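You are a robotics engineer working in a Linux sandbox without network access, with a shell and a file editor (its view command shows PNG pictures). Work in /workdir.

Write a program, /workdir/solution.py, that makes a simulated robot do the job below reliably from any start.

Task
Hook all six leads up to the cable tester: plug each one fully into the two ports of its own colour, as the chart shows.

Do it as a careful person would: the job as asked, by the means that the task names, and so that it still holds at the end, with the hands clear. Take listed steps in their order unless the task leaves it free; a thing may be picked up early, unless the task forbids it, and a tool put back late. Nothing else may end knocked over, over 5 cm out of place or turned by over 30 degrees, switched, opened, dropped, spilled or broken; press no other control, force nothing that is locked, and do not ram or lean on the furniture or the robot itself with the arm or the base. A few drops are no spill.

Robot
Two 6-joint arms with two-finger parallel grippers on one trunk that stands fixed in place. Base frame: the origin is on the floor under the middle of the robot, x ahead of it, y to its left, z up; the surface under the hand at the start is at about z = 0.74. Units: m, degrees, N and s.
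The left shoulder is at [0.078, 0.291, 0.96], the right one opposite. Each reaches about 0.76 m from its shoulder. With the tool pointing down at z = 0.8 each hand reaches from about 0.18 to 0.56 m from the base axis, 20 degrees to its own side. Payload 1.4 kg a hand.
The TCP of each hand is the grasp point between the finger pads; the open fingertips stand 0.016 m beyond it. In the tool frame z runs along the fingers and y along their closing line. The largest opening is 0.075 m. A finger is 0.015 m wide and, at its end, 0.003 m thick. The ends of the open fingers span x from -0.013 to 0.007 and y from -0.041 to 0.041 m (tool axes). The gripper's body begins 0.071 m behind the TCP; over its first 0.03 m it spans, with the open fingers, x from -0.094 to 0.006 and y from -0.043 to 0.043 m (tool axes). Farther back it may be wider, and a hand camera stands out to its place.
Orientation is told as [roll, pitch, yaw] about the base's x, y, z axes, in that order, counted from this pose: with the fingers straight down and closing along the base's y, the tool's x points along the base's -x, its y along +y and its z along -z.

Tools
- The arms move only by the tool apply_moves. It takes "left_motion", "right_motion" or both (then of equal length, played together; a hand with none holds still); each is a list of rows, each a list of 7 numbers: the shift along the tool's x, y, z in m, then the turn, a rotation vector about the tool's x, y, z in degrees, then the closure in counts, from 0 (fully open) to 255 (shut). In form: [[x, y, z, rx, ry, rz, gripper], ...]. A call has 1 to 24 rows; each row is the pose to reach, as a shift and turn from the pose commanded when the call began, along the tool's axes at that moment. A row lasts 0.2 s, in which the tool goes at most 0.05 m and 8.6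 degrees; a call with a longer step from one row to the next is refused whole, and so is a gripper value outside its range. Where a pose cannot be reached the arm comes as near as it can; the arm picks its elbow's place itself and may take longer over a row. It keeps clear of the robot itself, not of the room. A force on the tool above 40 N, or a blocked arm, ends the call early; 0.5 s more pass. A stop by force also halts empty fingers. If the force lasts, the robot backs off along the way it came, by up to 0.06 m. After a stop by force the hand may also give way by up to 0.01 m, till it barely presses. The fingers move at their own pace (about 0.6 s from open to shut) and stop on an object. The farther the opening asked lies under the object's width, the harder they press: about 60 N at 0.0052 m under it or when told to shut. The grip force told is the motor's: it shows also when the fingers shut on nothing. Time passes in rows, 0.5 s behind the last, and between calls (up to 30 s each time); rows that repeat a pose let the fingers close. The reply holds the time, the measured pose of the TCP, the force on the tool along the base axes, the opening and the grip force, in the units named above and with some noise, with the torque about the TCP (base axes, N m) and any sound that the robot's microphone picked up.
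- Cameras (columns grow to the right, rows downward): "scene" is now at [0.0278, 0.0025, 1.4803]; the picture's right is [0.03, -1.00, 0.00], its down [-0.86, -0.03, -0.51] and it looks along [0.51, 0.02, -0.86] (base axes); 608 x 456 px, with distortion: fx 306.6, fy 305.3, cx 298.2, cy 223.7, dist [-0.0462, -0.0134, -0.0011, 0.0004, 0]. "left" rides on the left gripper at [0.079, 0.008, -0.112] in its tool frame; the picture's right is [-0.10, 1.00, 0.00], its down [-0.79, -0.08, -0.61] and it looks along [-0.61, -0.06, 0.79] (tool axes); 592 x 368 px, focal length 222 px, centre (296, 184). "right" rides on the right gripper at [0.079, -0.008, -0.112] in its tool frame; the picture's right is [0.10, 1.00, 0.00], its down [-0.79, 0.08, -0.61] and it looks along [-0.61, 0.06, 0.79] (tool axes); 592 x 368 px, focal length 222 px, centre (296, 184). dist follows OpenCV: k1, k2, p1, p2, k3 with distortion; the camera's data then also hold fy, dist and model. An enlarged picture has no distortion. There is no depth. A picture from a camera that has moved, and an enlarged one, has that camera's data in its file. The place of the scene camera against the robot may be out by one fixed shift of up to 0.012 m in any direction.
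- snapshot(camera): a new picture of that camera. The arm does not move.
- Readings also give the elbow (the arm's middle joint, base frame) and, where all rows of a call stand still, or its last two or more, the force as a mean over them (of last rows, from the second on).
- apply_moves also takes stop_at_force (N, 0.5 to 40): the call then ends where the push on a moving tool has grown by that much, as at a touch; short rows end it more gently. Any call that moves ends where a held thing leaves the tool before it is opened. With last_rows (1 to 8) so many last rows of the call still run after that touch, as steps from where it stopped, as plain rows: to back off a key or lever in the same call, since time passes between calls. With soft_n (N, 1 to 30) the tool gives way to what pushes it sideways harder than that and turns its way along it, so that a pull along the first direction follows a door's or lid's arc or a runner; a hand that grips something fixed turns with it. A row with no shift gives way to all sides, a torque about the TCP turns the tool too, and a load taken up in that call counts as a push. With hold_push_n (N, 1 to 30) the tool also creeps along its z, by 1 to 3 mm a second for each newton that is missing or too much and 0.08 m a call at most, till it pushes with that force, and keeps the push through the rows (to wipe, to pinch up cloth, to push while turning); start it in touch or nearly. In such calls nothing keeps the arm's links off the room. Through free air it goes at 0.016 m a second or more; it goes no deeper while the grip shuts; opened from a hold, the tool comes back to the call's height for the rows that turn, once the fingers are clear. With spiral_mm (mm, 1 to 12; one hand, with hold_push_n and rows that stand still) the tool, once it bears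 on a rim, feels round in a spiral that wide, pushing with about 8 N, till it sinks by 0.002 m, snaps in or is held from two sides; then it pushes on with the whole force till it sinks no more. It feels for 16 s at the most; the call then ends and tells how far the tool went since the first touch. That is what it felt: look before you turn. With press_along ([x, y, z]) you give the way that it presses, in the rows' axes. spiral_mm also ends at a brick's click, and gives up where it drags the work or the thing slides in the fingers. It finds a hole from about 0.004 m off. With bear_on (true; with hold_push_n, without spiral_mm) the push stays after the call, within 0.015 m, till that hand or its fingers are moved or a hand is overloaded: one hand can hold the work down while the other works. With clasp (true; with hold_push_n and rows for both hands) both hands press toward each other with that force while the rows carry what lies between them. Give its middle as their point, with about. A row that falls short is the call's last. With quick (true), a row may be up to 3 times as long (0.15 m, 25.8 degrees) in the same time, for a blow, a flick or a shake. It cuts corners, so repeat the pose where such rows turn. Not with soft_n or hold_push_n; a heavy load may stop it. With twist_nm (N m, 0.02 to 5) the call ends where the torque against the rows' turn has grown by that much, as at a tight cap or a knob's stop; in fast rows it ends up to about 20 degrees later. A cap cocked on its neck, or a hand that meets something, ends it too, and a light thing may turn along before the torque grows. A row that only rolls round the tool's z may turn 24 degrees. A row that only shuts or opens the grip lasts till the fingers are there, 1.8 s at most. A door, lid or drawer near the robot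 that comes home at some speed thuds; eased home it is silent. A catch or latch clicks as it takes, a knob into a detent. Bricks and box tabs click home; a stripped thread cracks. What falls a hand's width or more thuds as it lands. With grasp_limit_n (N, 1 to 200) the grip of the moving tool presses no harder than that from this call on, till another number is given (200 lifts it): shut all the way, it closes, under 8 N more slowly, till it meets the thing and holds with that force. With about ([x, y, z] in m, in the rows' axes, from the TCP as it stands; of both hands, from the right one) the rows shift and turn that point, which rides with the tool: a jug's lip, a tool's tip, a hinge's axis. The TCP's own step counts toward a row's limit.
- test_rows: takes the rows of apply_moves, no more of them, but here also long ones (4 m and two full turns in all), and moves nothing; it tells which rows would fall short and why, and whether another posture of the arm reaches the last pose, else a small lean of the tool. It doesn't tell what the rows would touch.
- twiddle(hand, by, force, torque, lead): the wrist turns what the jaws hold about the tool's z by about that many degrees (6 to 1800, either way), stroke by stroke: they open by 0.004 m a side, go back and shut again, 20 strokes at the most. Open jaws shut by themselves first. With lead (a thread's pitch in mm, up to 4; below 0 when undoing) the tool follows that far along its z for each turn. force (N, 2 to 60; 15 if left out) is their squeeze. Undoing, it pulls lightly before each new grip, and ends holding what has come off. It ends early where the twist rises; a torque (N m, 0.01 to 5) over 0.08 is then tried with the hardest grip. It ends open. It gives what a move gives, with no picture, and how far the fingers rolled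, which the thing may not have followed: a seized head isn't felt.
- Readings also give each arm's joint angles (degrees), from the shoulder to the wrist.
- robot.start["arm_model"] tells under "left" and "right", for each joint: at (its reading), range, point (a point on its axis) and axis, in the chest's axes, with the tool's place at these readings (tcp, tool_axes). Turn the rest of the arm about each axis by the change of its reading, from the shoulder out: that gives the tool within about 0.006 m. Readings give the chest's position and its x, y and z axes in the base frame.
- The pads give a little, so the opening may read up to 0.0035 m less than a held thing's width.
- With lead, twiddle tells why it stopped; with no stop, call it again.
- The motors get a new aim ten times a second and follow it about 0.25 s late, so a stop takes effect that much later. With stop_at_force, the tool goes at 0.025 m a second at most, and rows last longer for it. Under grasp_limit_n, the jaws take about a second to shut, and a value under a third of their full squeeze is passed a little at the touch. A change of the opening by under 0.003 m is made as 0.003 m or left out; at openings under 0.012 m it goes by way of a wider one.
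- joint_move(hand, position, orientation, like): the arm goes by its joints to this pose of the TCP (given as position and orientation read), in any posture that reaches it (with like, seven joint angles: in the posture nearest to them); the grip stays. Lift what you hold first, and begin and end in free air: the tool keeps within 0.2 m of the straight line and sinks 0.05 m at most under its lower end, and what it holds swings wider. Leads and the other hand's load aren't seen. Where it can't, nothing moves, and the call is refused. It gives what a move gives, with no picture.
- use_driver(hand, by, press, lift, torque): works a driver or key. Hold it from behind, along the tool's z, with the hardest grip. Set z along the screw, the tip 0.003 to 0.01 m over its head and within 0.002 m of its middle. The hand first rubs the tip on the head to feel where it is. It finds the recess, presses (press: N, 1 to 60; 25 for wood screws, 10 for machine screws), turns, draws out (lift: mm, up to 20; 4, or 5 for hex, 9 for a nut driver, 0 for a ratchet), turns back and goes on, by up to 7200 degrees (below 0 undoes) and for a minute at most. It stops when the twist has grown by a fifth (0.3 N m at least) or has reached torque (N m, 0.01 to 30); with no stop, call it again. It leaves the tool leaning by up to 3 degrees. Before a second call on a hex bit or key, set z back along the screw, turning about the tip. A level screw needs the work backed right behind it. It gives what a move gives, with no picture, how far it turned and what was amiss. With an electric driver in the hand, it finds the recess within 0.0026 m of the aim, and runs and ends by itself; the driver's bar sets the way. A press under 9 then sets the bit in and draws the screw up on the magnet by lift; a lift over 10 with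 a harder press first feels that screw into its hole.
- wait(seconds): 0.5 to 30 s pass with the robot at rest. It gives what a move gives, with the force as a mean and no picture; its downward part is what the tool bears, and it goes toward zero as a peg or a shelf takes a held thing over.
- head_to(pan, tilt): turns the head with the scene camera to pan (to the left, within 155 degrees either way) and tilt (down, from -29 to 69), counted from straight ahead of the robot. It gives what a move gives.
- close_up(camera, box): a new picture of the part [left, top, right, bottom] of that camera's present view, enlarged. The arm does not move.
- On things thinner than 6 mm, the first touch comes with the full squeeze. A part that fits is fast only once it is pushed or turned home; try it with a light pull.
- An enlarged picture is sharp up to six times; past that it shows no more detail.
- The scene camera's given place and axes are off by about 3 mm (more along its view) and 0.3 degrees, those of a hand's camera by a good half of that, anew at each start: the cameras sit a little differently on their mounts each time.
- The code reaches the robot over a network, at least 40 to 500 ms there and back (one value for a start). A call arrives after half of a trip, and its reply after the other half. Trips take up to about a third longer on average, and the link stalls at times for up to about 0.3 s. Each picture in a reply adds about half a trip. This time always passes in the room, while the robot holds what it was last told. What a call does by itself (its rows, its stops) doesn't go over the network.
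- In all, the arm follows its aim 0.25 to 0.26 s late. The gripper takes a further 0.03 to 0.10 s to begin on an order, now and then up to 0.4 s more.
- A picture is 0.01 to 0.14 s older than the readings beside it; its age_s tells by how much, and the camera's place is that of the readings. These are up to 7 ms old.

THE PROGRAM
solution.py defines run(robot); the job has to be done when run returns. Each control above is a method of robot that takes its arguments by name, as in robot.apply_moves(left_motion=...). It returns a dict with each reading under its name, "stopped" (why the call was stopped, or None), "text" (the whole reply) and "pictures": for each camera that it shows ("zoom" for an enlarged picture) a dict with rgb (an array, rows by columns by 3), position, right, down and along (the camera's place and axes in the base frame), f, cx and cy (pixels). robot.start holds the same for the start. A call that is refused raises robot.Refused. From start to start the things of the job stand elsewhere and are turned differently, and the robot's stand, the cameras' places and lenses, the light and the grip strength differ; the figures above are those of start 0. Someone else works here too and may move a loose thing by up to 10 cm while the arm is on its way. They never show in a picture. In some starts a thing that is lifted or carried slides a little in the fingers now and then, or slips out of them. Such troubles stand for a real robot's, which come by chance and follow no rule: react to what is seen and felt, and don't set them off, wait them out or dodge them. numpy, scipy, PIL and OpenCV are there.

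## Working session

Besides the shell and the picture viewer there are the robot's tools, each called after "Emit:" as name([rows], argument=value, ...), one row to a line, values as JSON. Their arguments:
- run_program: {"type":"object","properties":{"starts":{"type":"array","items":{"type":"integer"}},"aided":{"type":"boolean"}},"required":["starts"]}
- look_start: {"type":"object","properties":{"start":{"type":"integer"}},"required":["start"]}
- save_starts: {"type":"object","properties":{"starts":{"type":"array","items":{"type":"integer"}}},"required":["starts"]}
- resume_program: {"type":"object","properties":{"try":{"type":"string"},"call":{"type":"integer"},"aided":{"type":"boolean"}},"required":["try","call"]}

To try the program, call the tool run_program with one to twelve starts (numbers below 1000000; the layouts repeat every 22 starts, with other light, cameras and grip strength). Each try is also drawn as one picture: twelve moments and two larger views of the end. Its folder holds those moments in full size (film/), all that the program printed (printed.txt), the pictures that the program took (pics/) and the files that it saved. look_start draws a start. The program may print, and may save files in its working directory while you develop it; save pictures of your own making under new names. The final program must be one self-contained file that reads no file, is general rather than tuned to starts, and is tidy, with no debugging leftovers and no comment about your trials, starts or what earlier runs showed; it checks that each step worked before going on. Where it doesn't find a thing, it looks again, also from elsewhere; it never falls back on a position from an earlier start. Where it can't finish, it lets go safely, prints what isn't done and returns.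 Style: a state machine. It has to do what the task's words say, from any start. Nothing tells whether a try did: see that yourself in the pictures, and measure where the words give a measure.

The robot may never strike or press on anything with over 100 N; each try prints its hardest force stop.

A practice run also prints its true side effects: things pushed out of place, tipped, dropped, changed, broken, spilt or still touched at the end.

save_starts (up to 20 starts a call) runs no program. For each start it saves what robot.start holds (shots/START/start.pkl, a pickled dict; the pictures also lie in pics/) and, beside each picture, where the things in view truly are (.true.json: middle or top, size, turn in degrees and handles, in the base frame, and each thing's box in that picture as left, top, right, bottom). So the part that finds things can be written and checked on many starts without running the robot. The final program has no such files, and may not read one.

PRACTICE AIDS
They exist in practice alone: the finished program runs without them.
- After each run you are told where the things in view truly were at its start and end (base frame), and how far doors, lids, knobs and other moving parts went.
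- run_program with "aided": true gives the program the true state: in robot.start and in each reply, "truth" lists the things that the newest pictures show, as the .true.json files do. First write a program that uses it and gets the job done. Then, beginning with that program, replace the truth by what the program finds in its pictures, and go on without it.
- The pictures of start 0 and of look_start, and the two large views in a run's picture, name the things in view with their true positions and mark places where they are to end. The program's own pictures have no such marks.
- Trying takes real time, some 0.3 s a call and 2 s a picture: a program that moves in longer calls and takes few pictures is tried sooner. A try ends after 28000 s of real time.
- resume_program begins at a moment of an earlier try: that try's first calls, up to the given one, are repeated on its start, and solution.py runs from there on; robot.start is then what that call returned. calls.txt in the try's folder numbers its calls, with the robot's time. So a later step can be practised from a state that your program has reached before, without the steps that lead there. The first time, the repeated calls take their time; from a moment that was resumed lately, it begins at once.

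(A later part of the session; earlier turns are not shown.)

View /workdir/v/a.png

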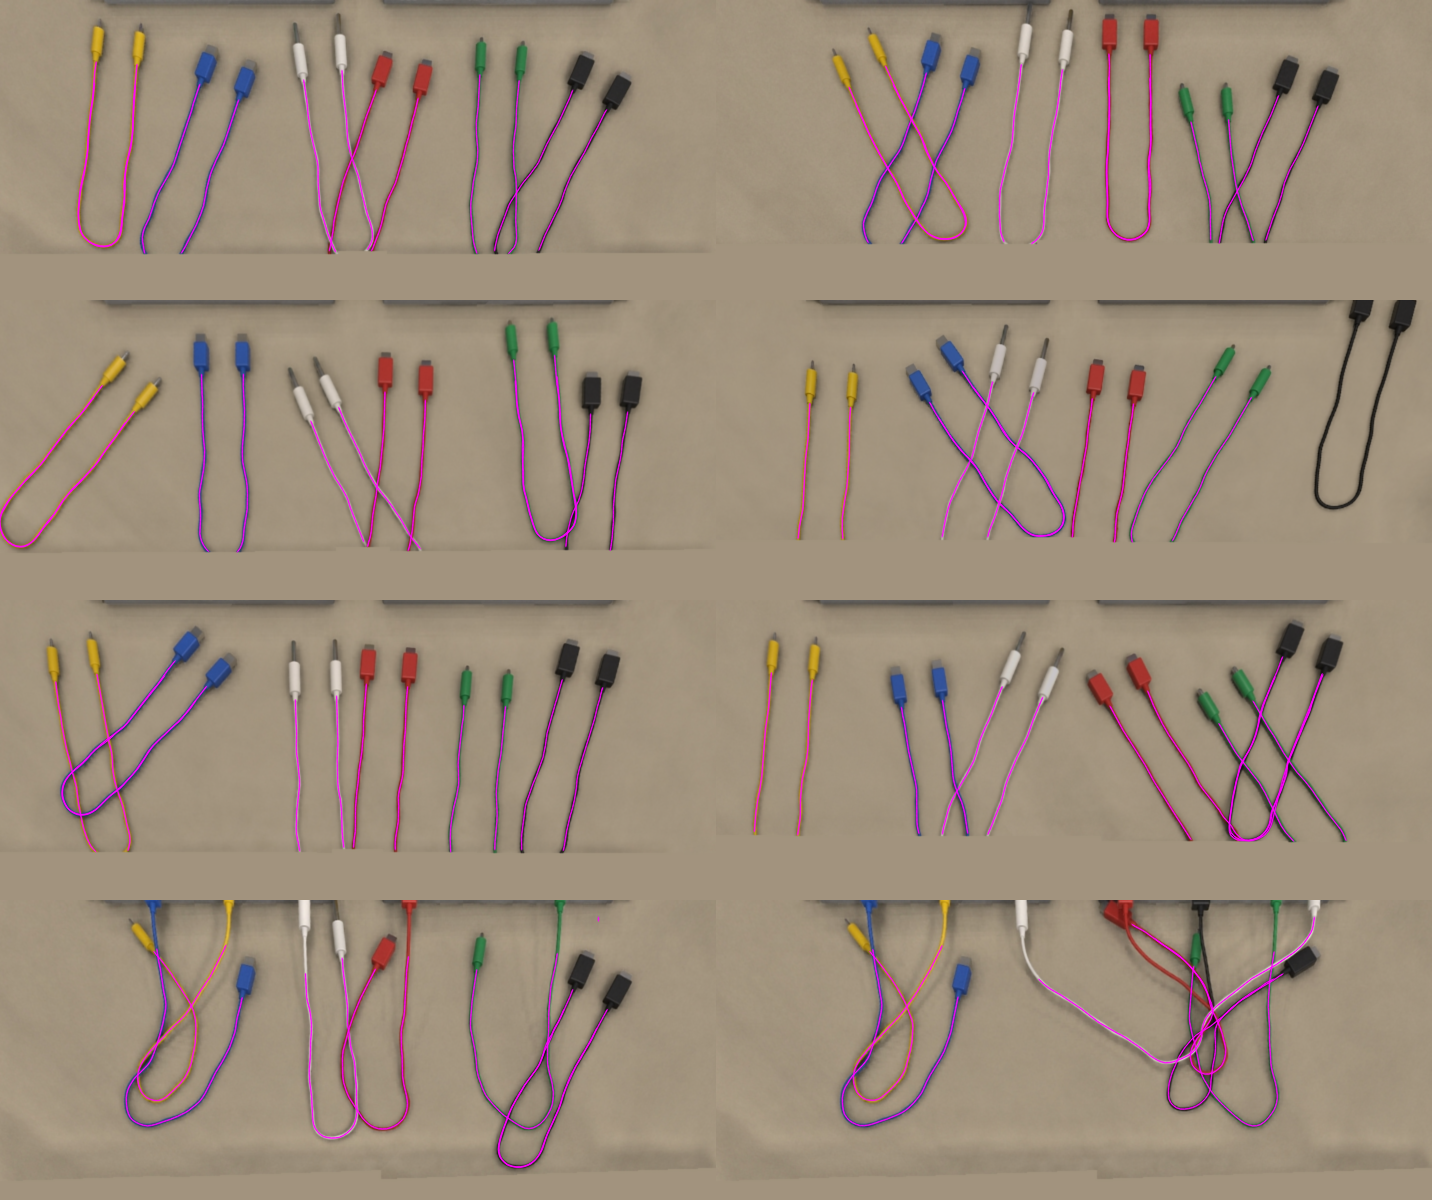

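```bash
cd /workdir && ls && wc -l src/* && cat mk.sh dev.py && cat src/10_base.py src/20_things.py
```

```text
__pycache__
an1.py
an2.py
an3.py
an4.py
an5.py
an6.py
an7.py
dev.py
exp.py
exp_insert.py
geo0.py
geo1.py
kin.py
lib0.py
mk.sh
mont.py
off.py
pics
pics.py
replay.py
res4.pkl
runs
setup_exp.py
shots
solution.py
src
start0
t1.py
t2.py
t3.py
t4.py
t5.py
t6.py
t7.py
v
vis0.py
   78 src/10_base.py
   40 src/20_things.py
  192 src/30_panel.py
   53 src/40_plug.py
  230 src/50_arm.py
  143 src/55_table.py
   31 src/60_head.py
  767 total
#!/bin/bash
cd /workdir
cat src/*.py "$@" dev.py > solution.py
python3 -m py_compile solution.py
import pickle, time, traceback, zlib
np.set_printoptions(precision=2, suppress=True, linewidth=220)
LOG=[]; LINES=[]; CLOCK=[0.0]
def log(*a):
    LINES.append('%4d %6.1f '%(len(LOG)-1,CLOCK[0])+' '.join(('%.2f'%x if isinstance(x,(float,np.floating)) else str(x)) for x in a))
def tag(**k): LOG[-1][3].update({a:(b.copy() if hasattr(b,'copy') else b) for a,b in k.items()})
def _slim(r):
    r=dict(r); r['pictures']={c:dict(p,rgb=cv2.imencode('.jpg',np.ascontiguousarray(p['rgb'][:,:,::-1]),[cv2.IMWRITE_JPEG_QUALITY,97,cv2.IMWRITE_JPEG_SAMPLING_FACTOR,cv2.IMWRITE_JPEG_SAMPLING_FACTOR_444])[1]) for c,p in r.get('pictures',{}).items()}
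    return r
class Rec:
    def __init__(s,robot): s.r=robot; s.start=robot.start; s.Refused=robot.Refused; LOG.append(('start',{},_slim(robot.start),{}))
    def __getattr__(s,n):
        if n.startswith('__'): raise AttributeError(n)
        def f(**k):
            t=time.time(); r=getattr(s.r,n)(**k); LOG.append((n,k,_slim(r),dict(dt=time.time()-t)))
            CLOCK[0]=r.get('time_s',CLOCK[0])
            extra=[l for l in r['text'].split('\n') if not l.startswith(('left_','right_','time_s','chest','head pan','left joints','right joints','taken','stops so far')) and 'has an f' not in l]
            if extra: log('   >>',extra)
            return r
        return f
_main=globals().get('experiment') or run
def run(robot):
    t=time.time(); c=time.process_time()
    try: _main(Rec(robot))
    except Exception: log(traceback.format_exc()); print(traceback.format_exc())
    pickle.dump(LOG,open('log.pkl','wb')); open('log.txt','w').write('\n'.join(LINES)+'\n'); print('real %.0f cpu %.0f'%(time.time()-t,time.process_time()-c))
import cv2
import numpy as np
from scipy.spatial.transform import Rotation

MM = 0.001
UP = np.array([0.0, 0.0, 1.0])


# --------------------------------------------------------------------------
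# Poses (4 x 4 matrices)
# --------------------------------------------------------------------------

def rot(vector):
    """Rotation matrix of a rotation vector in radians."""
    return cv2.Rodrigues(np.asarray(vector, float))[0]


def rotvec(matrix):
    return Rotation.from_matrix(matrix[:3, :3]).as_rotvec()


def euler(roll=0.0, pitch=0.0, yaw=0.0):
    return Rotation.from_euler("xyz", [roll, pitch, yaw], degrees=True).as_matrix()


def angles(matrix):
    """Roll, pitch and yaw in degrees."""
    m = matrix
    return np.degrees([np.arctan2(m[2, 1], m[2, 2]), -np.arcsin(np.clip(m[2, 0], -1, 1)),
                       np.arctan2(m[1, 0], m[0, 0])])


def pose(position=(0, 0, 0), rotation=None):
    out = np.eye(4)
    out[:3, 3] = position
    if rotation is not None:
        out[:3, :3] = rotation
    return out


def inv(frame):
    return pose(-frame[:3, :3].T @ frame[:3, 3], frame[:3, :3].T)


def apply(frame, points):
    return np.asarray(points, float) @ frame[:3, :3].T + frame[:3, 3]


def shifted(frame, shift):
    """The pose moved along the outer frame's axes."""
    return pose(shift) @ frame


def nudged(frame, delta):
    """The pose shifted and turned along its own axes."""
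    return frame @ pose(delta[:3], rot(delta[3:]))


def offset(frame, other):
    """The nudge that takes one pose to the other."""
    between = inv(frame) @ other
    return np.r_[between[:3, 3], rotvec(between)]


def spread(mm, degrees):
    """Six standard deviations of a pose, in metres and radians."""
    return np.r_[np.broadcast_to(mm, 3) * MM, np.radians(np.broadcast_to(degrees, 3))]


def unit(vectors):
    vectors = np.asarray(vectors, float)
    return vectors / (np.linalg.norm(vectors, axis=-1, keepdims=True) + 1e-12)


def wrap(degrees):
    return (degrees + 180.0) % 360.0 - 180.0


# --------------------------------------------------------------------------
# The things of the job. The world frame is the tester's: its origin lies on
# the table, midway along the front of the two boxes; x goes into the ports.
# --------------------------------------------------------------------------

COLOURS = ("red", "blue", "black", "yellow", "green", "white")
BOXES = {"SEND": 0.175, "RETURN": -0.175}
BOX_WIDTH, BOX_HEIGHT = 0.286, 0.088
CABLE_LENGTH = 0.47
PORTS = {(colour, box): np.array([0.0, middle + 0.1125 - 0.045 * i, 0.042])
         for box, middle in BOXES.items() for i, colour in enumerate(COLOURS)}
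PAINT = {"red": (150, 42, 38), "blue": (42, 70, 130), "black": (42, 40, 40),
         "yellow": (160, 130, 35), "green": (42, 115, 60), "white": (165, 160, 158),
         "grey": (108, 108, 113), "plate": (138, 138, 143),
         "table": (135, 123, 105), "finger": (50, 48, 48)}


class PlugKind:
    """A plug's shape. Its frame sits at the body's front, x along the pin."""

    def __init__(self, length, width, height, pin, is_round=False):
        self.length, self.width, self.height, self.pin = np.array([length, width, height, pin]) * MM
        self.is_round = is_round
        bevel = (0.8 if is_round else 1.5) * MM
        turn = np.linspace(0, 2 * np.pi, 32, endpoint=False) + np.pi / 32
        ring = np.c_[0 * turn, np.cos(turn), np.sin(turn)]
        core = (ring if is_round else np.sign(ring)) * (np.array([0, self.width, self.height]) / 2 - bevel)
        self.body = np.vstack([core + bevel * np.cos(a) * ring + [x + side * bevel * np.sin(a), 0, 0]
                               for x, side in ((-bevel, 1), (bevel - self.length, -1))
                               for a in np.radians([0, 25, 55, 90])])
        self.sleeve = np.vstack([ring * 3.9 * MM - [self.length, 0, 0],
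                                 ring * 3.0 * MM - [self.length + 10 * MM, 0, 0]])
        self.middle = np.array([-self.length / 2, 0, 0])


PLUGS = {"red": PlugKind(32, 18, 12, 9), "blue": PlugKind(30, 16, 14, 13),
         "black": PlugKind(34, 21, 12, 8), "yellow": PlugKind(32, 12, 12, 12, True),
         "green": PlugKind(32, 13, 13, 8, True), "white": PlugKind(38, 14, 14, 28, True)}
```

```bash
cd /workdir && cat src/30_panel.py src/40_plug.py
```

```text
# --------------------------------------------------------------------------
# Pictures, and the camera's pose from the pattern round the ports
# --------------------------------------------------------------------------

class View:
    """A picture, its lens and the camera's pose as the robot reads it."""

    def __init__(self, picture):
        self.rgb = np.asarray(picture["rgb"], np.float32)
        self.size = np.array(self.rgb.shape[1::-1])
        self.focal = np.array([picture["f"], picture.get("fy", picture["f"])])
        self.centre = np.array([picture["cx"], picture["cy"]]) - 0.5
        self.dist = picture.get("dist")
        axes = np.array([picture[name] for name in ("right", "down", "along")]).T
        self.read = pose(picture["position"], Rotation.from_matrix(axes).as_matrix())

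    def project(self, points):
        """Pixels of points given in the camera's frame."""
        xy = points[..., :2] / np.maximum(points[..., 2:], 0.005)
        if self.dist is not None:
            k1, k2, p1, p2, k3 = self.dist
            x, y = xy[..., 0], xy[..., 1]
            r2 = np.minimum(x * x + y * y, 2.2)
            gain = 1 + r2 * (k1 + r2 * (k2 + r2 * k3))
            xy = np.stack([x * gain + 2 * p1 * x * y + p2 * (r2 + 2 * x * x),
                           y * gain + p1 * (r2 + 2 * y * y) + 2 * p2 * x * y], -1)
        return xy * self.focal + self.centre

    def project_each(self, to_cameras, points):
        """Pixels of the same points under each of many poses."""
        return self.project(points @ to_cameras[:, :3, :3].transpose(0, 2, 1) + to_cameras[:, None, :3, 3])

    def holds(self, pixels, margin=0):
        return np.all((pixels >= margin) & (pixels <= self.size - 1 - margin), axis=-1)

    def box_around(self, pixel, zoom):
        """The part of this view that a close-up of the given power would show."""
        half = self.size / zoom / 2
        middle = np.clip(pixel, half, self.size - half)
        return [int(round(x)) for x in np.r_[middle - half, middle + half]]


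def sample(image, pixels):
    flat = np.clip(pixels, -9, 4000).astype(np.float32).reshape(-1, 2)
    grid = np.pad(flat, ((0, 1024 - len(flat) % 1024), (0, 0))).reshape(-1, 1024, 2)
    out = cv2.remap(image, grid, None, cv2.INTER_LINEAR, borderMode=cv2.BORDER_REPLICATE)
    return out.reshape((-1,) + image.shape[2:])[:len(flat)].reshape(pixels.shape[:-1] + image.shape[2:])


def ramp(value, low, high):
    return np.clip((value - low) / (high - low), 0, 1)


def log_colour(rgb):
    return np.log(np.asarray(rgb, np.float32) + 12)


def hue_likeness(rgb, colour):
    """How much pixels look red, blue, green or yellow, from 0 to 1."""
    r, g, b = rgb[..., 0], rgb[..., 1], rgb[..., 2]
    level = np.maximum(np.maximum(r, g), b) + 12
    if colour == "red":
        return ramp((r - np.maximum(g, b)) / level, 0.22, 0.44)
    if colour == "blue":
        return ramp((b - np.maximum(r, g)) / level, 0.09, 0.25)
    if colour == "green":
        return ramp((g - np.maximum(r, b)) / level, 0.09, 0.25)
    return ramp((np.minimum(r, g) - b) / level, 0.27, 0.43)


def edge_centres(windows):
    """Where the colour changes in profiles sampled each half pixel, from their middles."""
    light = (windows / 255) ** 2.2
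    change = light[:, -3:].mean(1) - light[:, :3].mean(1)
    slope = np.maximum(np.einsum("nmc,nc->nm", np.diff(light, axis=1), change), 0) ** 2 + 1e-18
    places = (np.arange(slope.shape[1]) - (slope.shape[1] - 1) / 2) / 2
    return slope @ places / slope.sum(1)


class Edges:
    """Model points with the places where their edges were found in a view."""

    def __init__(self, view, points, found, normals, weights):
        self.view, self.points, self.found, self.normals, self.weights = view, points, found, normals, weights

    def misses(self, to_camera):
        return ((self.view.project(apply(to_camera, self.points)) - self.found) * self.normals).sum(1)


def fit_edges(views, find, to_camera, start, prior, doubt, reaches):
    """Robust pose fit. Returns the pose, its information matrix and the points that agree."""
    current = start
    for reach in reaches:
        edges = [find(view, to_camera(current), reach) for view in views]
        trust = np.concatenate([e.weights for e in edges])

        def misses(frame):
            return np.concatenate([e.misses(to_camera(frame)) for e in edges])

        for step in range(4):
            miss = misses(current)
            slope = np.stack([(misses(nudged(current, d)) - miss) / 1e-5 for d in np.eye(6) * 1e-5], 1)
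            weight = trust / (1 + (miss / max(0.45, reach * 0.6 ** (step + 1))) ** 2) ** 2 / 0.5 ** 2
            information = slope.T @ (slope * weight[:, None])
            pull = offset(current, prior) / doubt ** 2 - slope.T @ (weight * miss)
            current = nudged(current, np.linalg.solve(information + np.diag(doubt ** -2.0), pull))
    return current, information, np.vstack([e.points for e in edges])[np.abs(misses(current)) < 0.9]


class Outline:
    """Points on known edges, each with its direction and the colour step across it."""

    def __init__(self, segments):
        rows = [(a + (b - a) * (i + 1) / (count + 1), unit(b - a), log_colour(PAINT[outer]) - log_colour(PAINT[inner]))
                for a, b, inner, outer, count in segments for i in range(count)]
        self.points, self.ways, self.steps = (np.array(column) for column in zip(*rows))

    def seen(self, view, to_camera):
        """The points' pixels, and the outward normals of the edges there."""
        pixels = view.project(apply(to_camera, self.points))
        way = unit(view.project(apply(to_camera, self.points + self.ways * MM)) - pixels)
        return pixels, np.c_[way[:, 1], -way[:, 0]]

    def find(self, view, to_camera, reach):
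        pixels, normals = self.seen(view, to_camera)
        along = np.arange(-reach - 3, reach + 3.01, 0.5)
        profile = sample(view.rgb, pixels[:, None] + along[None, :, None] * normals[:, None])
        logs, end = log_colour(profile), len(along) - 6
        step = sum(logs[:, 6 + k:end + k] - logs[:, 6 - k:end - k] for k in (2, 3, 4, 5)) / 4
        size = np.linalg.norm(self.steps, axis=1)[:, None]
        like = np.einsum("nmc,nc->nm", step, self.steps) / size
        unlike = np.sqrt(np.maximum((step ** 2).sum(-1) - like ** 2, 0))
        score = (np.minimum(like, 2.6 * size - like) - unlike) / size
        in_view = view.holds(pixels, 5) & (apply(to_camera, self.points)[:, 2] > 0.03)
        keep = np.flatnonzero((score.max(1) > 0.3) & in_view)
        best = score.argmax(1)[keep]
        place = along[best + 6] + edge_centres(profile[keep[:, None], best[:, None] + np.arange(13)])
        return Edges(view, self.points[keep], pixels[keep] + place[:, None] * normals[keep], normals[keep],
                     np.minimum(size[keep, 0] / 0.8, 1) ** 2)


def port_outline():
    segments = []
    for (colour, _), port in PORTS.items():
        for half, low, high, *look in ((19, -19, 25, colour, "grey", 7), (12, -11, 11.3, "plate", colour, 4)):
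            corners = port + np.array([[0, -half, low], [0, half, low], [0, half, high], [0, -half, high]]) * MM
            segments += [(a, b, *look) for a, b in zip(corners, np.roll(corners, -1, axis=0))]
    return Outline(segments)


PORT_OUTLINE = port_outline()
ON_PAINT = np.array([[0, y, z] for y, z in ((-15, -15), (15, -15), (-15.5, 0), (15.5, 0),
                                            (-13, 18), (0, 18), (13, 18))]) * MM
OFF_PAINT = np.array([[0, y, z] for y, z in ((-24, 3), (24, 3), (0, -25), (0, 31), (-7, 6), (7, 6))]) * MM


def best_panel_pose(view, to_cameras):
    """Index of the world-to-camera pose that lays the coloured squares best on the picture."""
    soft = cv2.GaussianBlur(view.rgb, (0, 0), 0.8)
    score = 0
    for colour in ("red", "blue", "yellow", "green"):
        likeness = cv2.GaussianBlur(hue_likeness(soft, colour), (0, 0), 1.0)
        ports = np.array([PORTS[colour, box] for box in BOXES])[:, None]
        for points, weight in ((ON_PAINT, 1.0), (OFF_PAINT, -0.7)):
            pixels = view.project_each(to_cameras, (ports + points).reshape(-1, 3))
            score = score + weight * (sample(likeness, pixels) * view.holds(pixels)).sum(1)
    return int(np.argmax(score))


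def pose_grid(shifts, turns):
    """All poses made of the listed shifts and turns (degrees) along and about x, y and z."""
    grid = np.stack(np.meshgrid(*shifts, *turns, indexing="ij"), -1).reshape(-1, 6).astype(float)
    poses = np.tile(np.eye(4), (len(grid), 1, 1))
    poses[:, :3, :3] = Rotation.from_rotvec(grid[:, 3:], degrees=True).as_matrix()
    poses[:, :3, 3] = grid[:, :3]
    return poses


def span(reach, step):
    return np.arange(-round(reach / step), round(reach / step) + 1) * step


def search_camera(view, camera):
    """A rough pose of a hand camera whose given pose may be many degrees out."""
    to_camera = inv(camera)
    for grid in (pose_grid([0, 0, 0], [span(10, 0.8), span(10, 0.8), span(9, 3)]),
                 pose_grid([span(0.024, 0.006), 0, span(0.021, 0.007)], [span(1, 0.5), span(6, 0.6), span(2, 1)])):
        choices = grid @ to_camera
        to_camera = choices[best_panel_pose(view, choices)]
    return inv(to_camera)


# --------------------------------------------------------------------------
# A plug's pose from its outline in a hand camera's picture
# --------------------------------------------------------------------------

def inside(polygon, pixels, margin):
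    hull = cv2.convexHull(polygon.astype(np.float32))
    return np.array([cv2.pointPolygonTest(hull, (float(x), float(y)), True) > -margin for x, y in pixels])


class Silhouette:
    """The outline of a plug's body."""

    def __init__(self, colour):
        self.colour, self.kind = colour, PLUGS[colour]

    def rim(self, view, to_camera):
        """Model points spread evenly along the outline, their pixels and outward normals."""
        pixels = view.project(apply(to_camera, self.kind.body))
        hull = cv2.convexHull(pixels.astype(np.float32), returnPoints=False)[:, 0]
        hull = np.r_[hull, hull[0]]
        sides = np.diff(pixels[hull], axis=0)
        run = np.r_[0, np.cumsum(np.linalg.norm(sides, axis=1))]
        places = (np.arange(96) + 0.5) / 96 * run[-1]
        points = np.stack([np.interp(places, run, column) for column in self.kind.body[hull].T], 1)
        way = unit(sides[np.searchsorted(run, places) - 1])
        pixels = view.project(apply(to_camera, points))
        tail = np.vstack([self.kind.sleeve, self.kind.sleeve - [0.015, 0, 0]])
        free = ~inside(view.project(apply(to_camera, tail)), pixels, 2)
        return points[free], pixels[free], np.c_[way[:, 1], -way[:, 0]][free]

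    def contrast(self, inner, outer):
        """How much two colours look like the plug and something else next to it, from 0 to 1."""
        if self.colour not in ("black", "white"):
            return np.maximum(hue_likeness(inner, self.colour) - hue_likeness(outer, self.colour), 0)
        inner, outer = log_colour(inner), log_colour(outer)
        step = (outer - inner).max(-1) if self.colour == "black" else (inner - outer).max(-1)
        return ramp(step, 0.05, 0.45) * (1 - ramp(np.ptp(inner, axis=-1), 0.25, 0.4))

    def find(self, view, to_camera, reach):
        points, pixels, normals = self.rim(view, to_camera)
        along = np.arange(-reach - 3, reach + 3.01, 0.5)
        profile = sample(view.rgb, pixels[:, None] + along[None, :, None] * normals[:, None])
        end = len(along) - 6
        inner, outer = (sum(profile[:, 6 + k:end + k] for k in side * np.array([2, 3, 4, 5])) / 4 for side in (-1, 1))
        sharp = np.linalg.norm(log_colour(inner) - log_colour(outer), axis=-1)
        score = self.contrast(inner, outer)
        keep = np.flatnonzero((score.max(1) > 0.3) & view.holds(pixels, 4))
        best = (score * sharp).argmax(1)[keep]
        place = along[best + 6] + edge_centres(profile[keep[:, None], best[:, None] + np.arange(13)])
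        return Edges(view, points[keep], pixels[keep] + place[:, None] * normals[keep], normals[keep],
                     score.max(1)[keep])
```

```bash
cd /workdir && cat src/50_arm.py src/55_table.py src/60_head.py
```

```text
# --------------------------------------------------------------------------
# The arms. A hand's pose is that of its "pinch": the lowest corner of the
# fingertips, with x ahead and z up while the tool leans as it does for plugging.
# --------------------------------------------------------------------------

JOINTS = [0, 1, 3, 4, 5, 6]
FINGERS_DOWN = np.diag([-1.0, 1.0, -1.0])
LEAN = 40.0
PINCH = pose([0.007, 0.0, 0.016], (euler(pitch=-LEAN) @ FINGERS_DOWN).T)
FULL_OPENING = 0.075
DEAD_BAND = np.radians([0.08, 0.3, 0.15, 0.7, 0.45, 0.6])
FINGER = np.array([[-34, 17.5, 39.7], [-18.3, 7.7, 21.3], [-1.9, 2.9, 1.8], [0, 1.5, 0],
                   [1, -0.1, 1.2], [7.3, -0.2, 8.6], [8.9, 0.3, 39]]) * MM


def finger_outline(opening):
    """The two fingers' edges as the hand's camera sees them."""
    chain = FINGER + [0, opening / 2, 0]
    return Outline([(a, b, "finger", "table", int(np.linalg.norm(b - a) / (1.5 * MM)) - 2)
                    for side in (chain, chain[::-1] * [1, -1, 1]) for a, b in zip(side[1:], side)])


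class Link:
    """The robot, with its newest readings."""

    def __init__(self, robot):
        self.robot = robot
        self.readings = robot.start

    def call(self, control, **arguments):
        reply = getattr(self.robot, control)(**arguments)
        if "left_position" in reply:
            self.readings = reply
        return reply

    def snapshot(self, camera):
        return View(self.call("snapshot", camera=camera)["pictures"][camera])

    def close_up(self, camera, box):
        return View(self.call("close_up", camera=camera, box=box)["pictures"]["zoom"])


class Chain:
    """An arm's kinematics: joint angles in radians to the pinch in the base frame."""

    def __init__(self, start, side):
        model = start["arm_model"][side]
        chest = pose(start["chest position"], Rotation.from_matrix(np.array(start["chest axes"]).T).as_matrix())
        self.home = np.radians(model["at"])[JOINTS]
        self.limits = np.radians(model["range"])[JOINTS]
        self.limits[2, 0] = max(self.limits[2, 0], np.radians(16))
        self.points = apply(chest, np.array(model["point"])[JOINTS])
        self.axes = unit(np.array(model["axis"])[JOINTS] @ chest[:3, :3].T)
        tool = pose(model["tcp"], Rotation.from_matrix(np.array(model["tool_axes"]).T).as_matrix())
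        self.end = chest @ tool @ PINCH

    def motion(self, joints):
        """The pinch's pose, and its motion along its own axes per turn of each joint."""
        frame, points, axes = np.eye(4), [], []
        for point, axis, turn in zip(self.points, self.axes, joints - self.home):
            points.append(apply(frame, point))
            axes.append(frame[:3, :3] @ axis)
            rotation = rot(axis * turn)
            frame = frame @ pose(point - rotation @ point, rotation)
        frame = frame @ self.end
        swing = np.cross(axes, frame[:3, 3] - np.array(points))
        return frame, np.hstack([swing @ frame[:3, :3], axes @ frame[:3, :3]]).T

    def forward(self, joints):
        return self.motion(joints)[0]

    def solve(self, target, seed):
        """Joint angles for a pose of the pinch, and whether they reach it."""
        joints, scale = np.array(seed), np.array([1, 1, 1, 0.2, 0.2, 0.2])
        for _ in range(60):
            frame, slope = self.motion(joints)
            miss, slope = offset(frame, target) * scale, slope * scale[:, None]
            if np.linalg.norm(miss) < 2e-5:
                break
            step = np.linalg.solve(slope.T @ slope + 1e-4 * np.eye(6), slope.T @ miss)
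            joints = np.clip(joints + step * min(1, 0.3 / (np.abs(step).max() + 1e-12)), *self.limits.T)
        return joints, np.linalg.norm(miss) < 0.5 * MM


class Arm:
    """An arm that learns from its camera how its true pose differs from its readings."""

    def __init__(self, link, side):
        start = link.robot.start
        self.link, self.side = link, side
        self.outward = 1 if side == "left" else -1
        self.chain = Chain(start, side)
        self.lens = View(start["pictures"][side])
        self.read_mount = inv(self.chain.end) @ self.lens.read
        self.mount = self.read_mount.copy()
        self.base = np.eye(4)
        self.errors = np.zeros(12)
        self.doubt = np.diag(np.r_[spread(7, 0.7), np.radians([2.5] * 6)] ** 2)
        self.play = np.zeros(6)
        self.joints = self.chain.home.copy()
        self.aim = self.chain.end.copy()
        self.opening = FULL_OPENING

    # -- Where the hand is

    def reading(self, name):
        return self.link.readings[f"{self.side}_{name}"]

    def note_readings(self):
        tool = pose(self.reading("position"), euler(*self.reading("orientation")) @ FINGERS_DOWN)
        self.joints = self.chain.solve(tool @ PINCH, np.radians(self.reading("joint angles"))[JOINTS])[0]

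    def modelled(self, joints, errors):
        return nudged(self.base, errors[:6]) @ self.chain.forward(joints + errors[6:])

    @property
    def pinch(self):
        return nudged(self.modelled(self.joints, self.errors), self.play)

    @property
    def camera(self):
        return self.pinch @ self.mount

    def joints_for(self, target, seed=None):
        """The readings at which the pinch truly has this pose, and whether there are any."""
        goal = inv(nudged(self.base, self.errors[:6])) @ target @ inv(nudged(np.eye(4), self.play))
        joints, reached = self.chain.solve(goal, self.joints if seed is None else seed)
        return joints - self.errors[6:], reached

    def learn(self, seen, information):
        """Kalman update of the base and joint errors from a pose that the camera measured."""
        expected = self.modelled(self.joints, self.errors)
        slope = np.stack([offset(expected, self.modelled(self.joints, self.errors + d)) / 1e-5
                          for d in np.eye(12) * 1e-5], 1)
        slack = np.diag(spread(1.2, 0.2) ** 2)
        noise = np.linalg.inv(information + np.diag(spread(50, 20) ** -2.0)) + slack
        self.doubt += np.diag(np.r_[spread(0.1, 0.01), np.radians([0.02] * 6)] ** 2)
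        gain = self.doubt @ slope.T @ np.linalg.inv(slope @ self.doubt @ slope.T + noise)
        self.errors += gain @ offset(expected, seen)
        self.doubt -= gain @ slope @ self.doubt
        self.play = slack @ np.linalg.solve(noise, offset(self.modelled(self.joints, self.errors), seen))

    def look(self):
        """Takes a picture and, if it shows the ports, corrects the hand's pose from it."""
        view = self.link.snapshot(self.side)
        self.joints = self.chain.solve(view.read @ inv(self.read_mount), self.joints)[0]
        self.located = self.locate(view)
        return view

    def locate(self, view):
        prior = self.pinch
        unsure = self.doubt[11, 11] > np.radians(2) ** 2
        doubt = spread(15, 5) if unsure else spread(5, 1.5)
        for search in ((True,) if unsure else (False, True)):
            start = search_camera(view, self.camera) @ inv(self.mount) if search else prior
            seen, information, agreeing = fit_edges([view], PORT_OUTLINE.find, lambda p: inv(p @ self.mount),
                                                    start, prior, doubt, (7, 4, 2))
            self.agreeing = len(agreeing)
            if len(agreeing) >= (150 if search else 70) and np.all(np.abs(offset(prior, seen)) < 3 * doubt):
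                self.learn(seen, information)
                return True
        return False

    def find_mount(self):
        """Finds the camera's true place on the hand from the outline of the open fingers."""
        outline = finger_outline(self.reading("gripper_width"))
        pixels, normals = outline.seen(self.lens, inv(self.read_mount))
        view = self.link.close_up(self.side, self.lens.box_around(pixels.mean(0), 2.2))
        choices = pose_grid([span(0.008, 0.001), span(0.008, 0.001), span(0.008, 0.002)], [0, 0, 0]) @ inv(self.read_mount)
        pixels, light = view.project_each(choices, outline.points), log_colour(view.rgb.mean(2))
        contrast = sample(light, pixels + 3 * normals) - sample(light, pixels - 3 * normals)
        start = inv(choices[np.argmax(np.clip(contrast, 0, 0.6).sum(1))])
        mount, _, agreeing = fit_edges([view], outline.find, inv, start, self.read_mount, spread(4, 0.1), (4, 2))
        log("mount", self.side, show(offset(self.read_mount, mount)), len(agreeing), len(outline.points))
        if len(agreeing) < 0.6 * len(outline.points):
            return False
        self.mount = mount
        return True

    # -- Moving

    def play_rows(self, aims, **options):
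        """Commands the pinch through poses of the base frame, in steps that the robot accepts."""
        path, last = [], self.aim
        for aim in aims:
            step = offset(last, aim)
            count = int(max(np.linalg.norm(step[:3]) / 0.04, np.degrees(np.linalg.norm(step[3:])) / 8.0)) + 1
            path += [nudged(last, step * (i + 1) / count) for i in range(count)]
            last = aim
        closure = float(255 * np.clip(1 - self.opening / FULL_OPENING, 0, 1))
        for first in range(0, len(path), 24):
            part = path[first:first + 24]
            steps = [offset(self.aim @ inv(PINCH), aim @ inv(PINCH)) for aim in part]
            rows = [[*map(float, step[:3]), *map(float, np.degrees(step[3:])), closure] for step in steps]
            reply = self.link.call("apply_moves", **{f"{self.side}_motion": rows}, **options)
            self.aim = part[-1]
            self.note_readings()
            if reply["stopped"]:
                log("STOPPED", reply["stopped"])
                self.aim = self.chain.forward(self.joints)
                break
        return reply

    def grip(self, opening):
        self.opening = opening
        return self.play_rows([self.aim])

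    def move(self, *targets, pace=0.03, rest=0):
        """Moves the pinch through true poses, leading each joint by its friction's dead band."""
        aims, last, joints, lead = [], self.pinch, self.joints, np.zeros(6)
        for target in targets:
            step = offset(last, target)
            count = int(max(np.linalg.norm(step[:3]), 0.25 * np.linalg.norm(step[3:])) / pace) + 1
            for i in range(count):
                goal = self.joints_for(nudged(last, step * (i + 1) / count), joints)[0]
                lead = np.clip(lead + 4 * (goal - joints), -DEAD_BAND, DEAD_BAND)
                joints = goal
                aims.append(self.chain.forward(joints + lead))
            last = target
        return self.play_rows(aims + aims[-1:] * rest)

    def swing_to(self, aim):
        """Goes by the joints to a pose of the base frame."""
        tool = aim @ inv(PINCH)
        self.link.call("joint_move", hand=self.side, position=[float(x) for x in tool[:3, 3]],
                       orientation=[float(x) for x in angles(tool[:3, :3] @ FINGERS_DOWN)])
        self.aim = aim
        self.note_readings()


# --------------------------------------------------------------------------
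# The table from above: where the cables and the loose plugs lie
# --------------------------------------------------------------------------

CELL = 1.25 * MM
MAP_CORNER = np.array([0.0, 0.56])
MAP_CELLS = (300, 896)
STRIDE = 5 * MM


def map_points(cells):
    """World x and y of map cells given as column and row."""
    return MAP_CORNER - np.asarray(cells)[..., ::-1] * CELL


def map_cells(points):
    return (MAP_CORNER - np.asarray(points)[..., :2])[..., ::-1] / CELL


def patch(xs, ys):
    """The points of a level grid."""
    return np.stack(np.meshgrid(xs, ys, [0.0], indexing="ij"), -1).reshape(-1, 3)


def apply_each(frames, points):
    return points @ frames[:, :3, :3].transpose(0, 2, 1) + frames[:, None, :3, 3]


def against_table(rgb, known):
    """Log colours less those of the bare table near by, which takes out light and cast."""
    logs = log_colour(rgb)
    soft = cv2.GaussianBlur(logs, (0, 0), 1.2)
    rough = cv2.morphologyEx(soft, cv2.MORPH_GRADIENT, np.ones((11, 11))).max(2)
    odd = soft - np.median(soft[known], axis=0)
    bare = known & (rough < 0.16) & (np.ptp(odd, axis=2) < 0.1) & (np.abs(odd).max(2) < 0.5)
    sums = cv2.resize(np.dstack([logs, np.ones_like(rough)]) * (bare[..., None] + np.float32(1e-4)), None,
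                      fx=0.25, fy=0.25, interpolation=cv2.INTER_AREA)
    sums = cv2.GaussianBlur(sums, (0, 0), 4) + 0.2 * cv2.GaussianBlur(sums, (0, 0), 14)
    return logs - cv2.resize(sums[..., :3] / sums[..., 3:], rough.shape[::-1])


class TableMap:
    """For each lead's colour, how much each spot of the table looks like it."""

    def __init__(self, views, to_camera):
        cells = np.stack(np.meshgrid(np.arange(MAP_CELLS[1]), np.arange(MAP_CELLS[0])), -1)
        points = apply(to_camera, np.dstack([map_points(cells), np.full(MAP_CELLS, 6.5 * MM)]))
        relative, depth = np.zeros(MAP_CELLS + (3,), np.float32), np.zeros(MAP_CELLS)
        for view in views:
            pixels = view.project(points)
            rgb = sample(view.rgb, pixels)
            inside = np.minimum(pixels, view.size - 1 - pixels).min(2)
            better = inside > depth
            relative[better], depth[better] = against_table(rgb, inside > 0)[better], inside[better]
        relative = cv2.GaussianBlur(relative, (0, 0), 0.6)
        self.rgb = np.exp(relative + log_colour(PAINT["table"])) - 12
        self.camera = inv(to_camera)[:3, 3]
        self.seen = (depth > 0).astype(np.float32)
        self.likeness = {colour: hue_likeness(self.rgb, colour) for colour in ("red", "blue", "yellow", "green")}
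        plain = 1 - ramp(sum(self.likeness.values()), 0, 0.5)
        red, blue = relative[..., 0], relative[..., 2]
        self.likeness["white"] = plain * np.minimum(ramp(blue, 0.02, 0.14), ramp(blue - red, 0.03, 0.09))
        self.likeness["black"] = plain * ramp(-relative.max(2), 0.5, 0.8)

    def cover(self, colours, points):
        """How much each point is covered by a lead of one of these colours."""
        return sample(np.max([self.likeness[colour] for colour in colours], axis=0), map_cells(points))

    def as_seen(self, kind, middles):
        """The frames of plugs with these middles, stretched as the slanting view stretches them."""
        ray = middles[0, :3, 3] - self.camera
        slant = np.abs(ray @ middles[:, :3, :2] / ray[2])
        wider = np.hypot(1, slant[:, 1]) if kind.is_round else 1 + 0.8 * slant[:, 1] * kind.height / kind.width
        frames = middles.copy()
        frames[:, :3, :2] *= np.c_[1 + 0.7 * slant[:, 0] * kind.height / kind.length, wider][:, None]
        return frames @ pose(-kind.middle)

    def match(self, likeness, kind, middles):
        """How well a plug lying at each of these poses explains the map; 1 at best."""
        frames = self.as_seen(kind, middles)

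        def look(xs, ys):
            return sample(likeness, map_cells(apply_each(frames, patch(xs, ys)))).reshape(-1, len(xs), len(ys))

        along, behind = np.linspace(1.5 * MM - kind.length, -1.5 * MM, 9), -kind.length - np.arange(4, 17, 3) * MM
        across, flanks = np.array([-1, 0, 1]) * (kind.width / 2 - MM), np.array([-1, 1]) * (kind.width / 2 + 2 * MM)
        body = look(along, across)
        return (0.5 * body.min(2).mean(1) + 0.3 * body.mean((1, 2)) + 0.2 * look(behind, [0]).mean((1, 2))
                - 0.4 * look(along, flanks).mean((1, 2)) - 0.3 * look([2 * MM, 5 * MM, 9 * MM], across).mean((1, 2))
                - 0.15 * look(behind[:2], 0.85 * flanks).mean((1, 2)))

    def plugs(self, colour):
        """Poses of the plugs of this colour that lie on the table, the clearest first."""
        kind, likeness, found = PLUGS[colour], self.likeness[colour].copy(), []
        for _ in range(5):
            _, thickest, _, cell = cv2.minMaxLoc(cv2.GaussianBlur(likeness, (0, 0), 5 * MM / CELL))
            if thickest < 0.4:
                break
            middle = pose([*map_points(cell), kind.height / 2])
            for grid in (pose_grid([span(0.012, 0.003), span(0.012, 0.003), 0], [0, 0, span(90, 10)]),
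                         pose_grid([span(0.007, 0.001), span(0.002, 0.0005), 0],
                                   [0, 0, np.r_[span(9, 1.5), 180 + span(9, 1.5)]])):
                scores = self.match(likeness, kind, middle @ grid)
                middle = middle @ grid[np.argmax(scores)]
            corners = patch([-1, 1], [-1, 1])[[0, 1, 3, 2]] * [kind.length / 2 + 6 * MM, kind.width / 2 + 4 * MM, 0]
            cv2.fillConvexPoly(likeness, map_cells(apply(middle, corners)).round().astype(np.int32), 0)
            found.append((scores.max(), middle @ pose(-kind.middle)))
        return sorted((entry for entry in found if entry[0] > 0.35), key=lambda entry: -entry[0])

    def trace(self, colour, start, heading):
        """Follows a cable from a point, also beneath other cables. Gives points STRIDE apart."""
        own = cv2.GaussianBlur(self.likeness[colour], (0, 0), 1.0)
        others = np.max([self.likeness[other] for other in COLOURS if other != colour], axis=0)
        worth = np.maximum(np.minimum(4 * own - 1, 0.6 + 0.4 * own), 1.1 * cv2.dilate(others, np.ones((3, 3))) - 1)
        turns = np.radians(span(24, 4))
        paths, ways, scores = np.array([[start[:2]]]), np.radians([heading]), np.zeros(1)
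        best, best_score = paths[0], -np.inf
        for _ in range(int(CABLE_LENGTH / STRIDE)):
            ways = (ways[:, None] + turns).ravel()
            points = np.repeat(paths[:, -1], len(turns), axis=0) + STRIDE * np.c_[np.cos(ways), np.sin(ways)]
            scores = (scores[:, None] - 4 * turns ** 2).ravel() + sample(worth, map_cells(points))
            order = np.argsort(-scores)
            distinct = np.unique(np.c_[points / (1.5 * MM), ways / 0.14][order].round(), axis=0, return_index=True)[1]
            keep = order[np.sort(distinct)[:50]]
            paths = np.concatenate([paths[keep // len(turns)], points[keep, None]], axis=1)
            ways, scores = ways[keep], scores[keep]
            if scores[0] > best_score:
                best, best_score = paths[0], scores[0]
            elif scores[0] < best_score - 5:
                break
        return best

    def lying_on(self, colour, cable):
        """The leads that cross over a traced cable, each with how far along it first does."""
        places = np.arange(0, len(cable) - 1, 0.25)
        ways = np.diff(cable, axis=0)[places.astype(int)]
        points = cable[places.astype(int)] + ways * (places % 1)[:, None]
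        across = points[:, None] + span(2.5 * MM, 1.25 * MM)[:, None] * unit(ways[:, None, ::-1] * [1, -1])
        hidden = self.cover([colour], across).max(1) < 0.3
        over = {other: hidden & (self.cover([other], points) > 0.7) for other in COLOURS if other != colour}
        return {other: places[np.argmax(hits)] * STRIDE for other, hits in over.items() if hits.sum() > 1}


class Head:
    """The scene camera, tied to the world frame by the ports that it sees."""

    def __init__(self, link):
        self.link = link
        self.base = None

    def find_tester(self, table_height):
        view = self.view = self.link.snapshot("scene")
        guess = pose([0.55, 0.0, table_height])
        for grid in (pose_grid([span(0.2, 0.01), span(0.36, 0.012), 0], [0, 0, span(12, 4)]),
                     pose_grid([span(0.024, 0.003), span(0.015, 0.003), 0], [0, 0, span(5, 0.5)])):
            guess = (guess @ grid)[best_panel_pose(view, inv(view.read) @ guess @ grid)]
        to_camera = inv(view.read) @ guess
        zooms = [self.link.close_up("scene", view.box_around(view.project(apply(to_camera, [0, y, 0.045])), 4.2))
                 for y in BOXES.values()]
        tester, _, agreeing = fit_edges(zooms, PORT_OUTLINE.find, lambda p: inv(view.read) @ p, guess, guess,
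                                        spread(15, [0.4, 0.3, 3]), (12, 7, 4, 2))
        log("tester", tester[:3, 3], angles(tester), len(agreeing))
        if min((agreeing[:, 1] > 0).sum(), (agreeing[:, 1] < 0).sum()) < 120:
            return False
        self.base = inv(tester)
        return True


    def survey(self):
        to_camera = inv(self.base @ self.view.read)
        return TableMap([self.link.close_up("scene", self.view.box_around(
            self.view.project(apply(to_camera, [-0.125, y, 0])), 3.0)) for y in (0.3, 0, -0.3)], to_camera)
```

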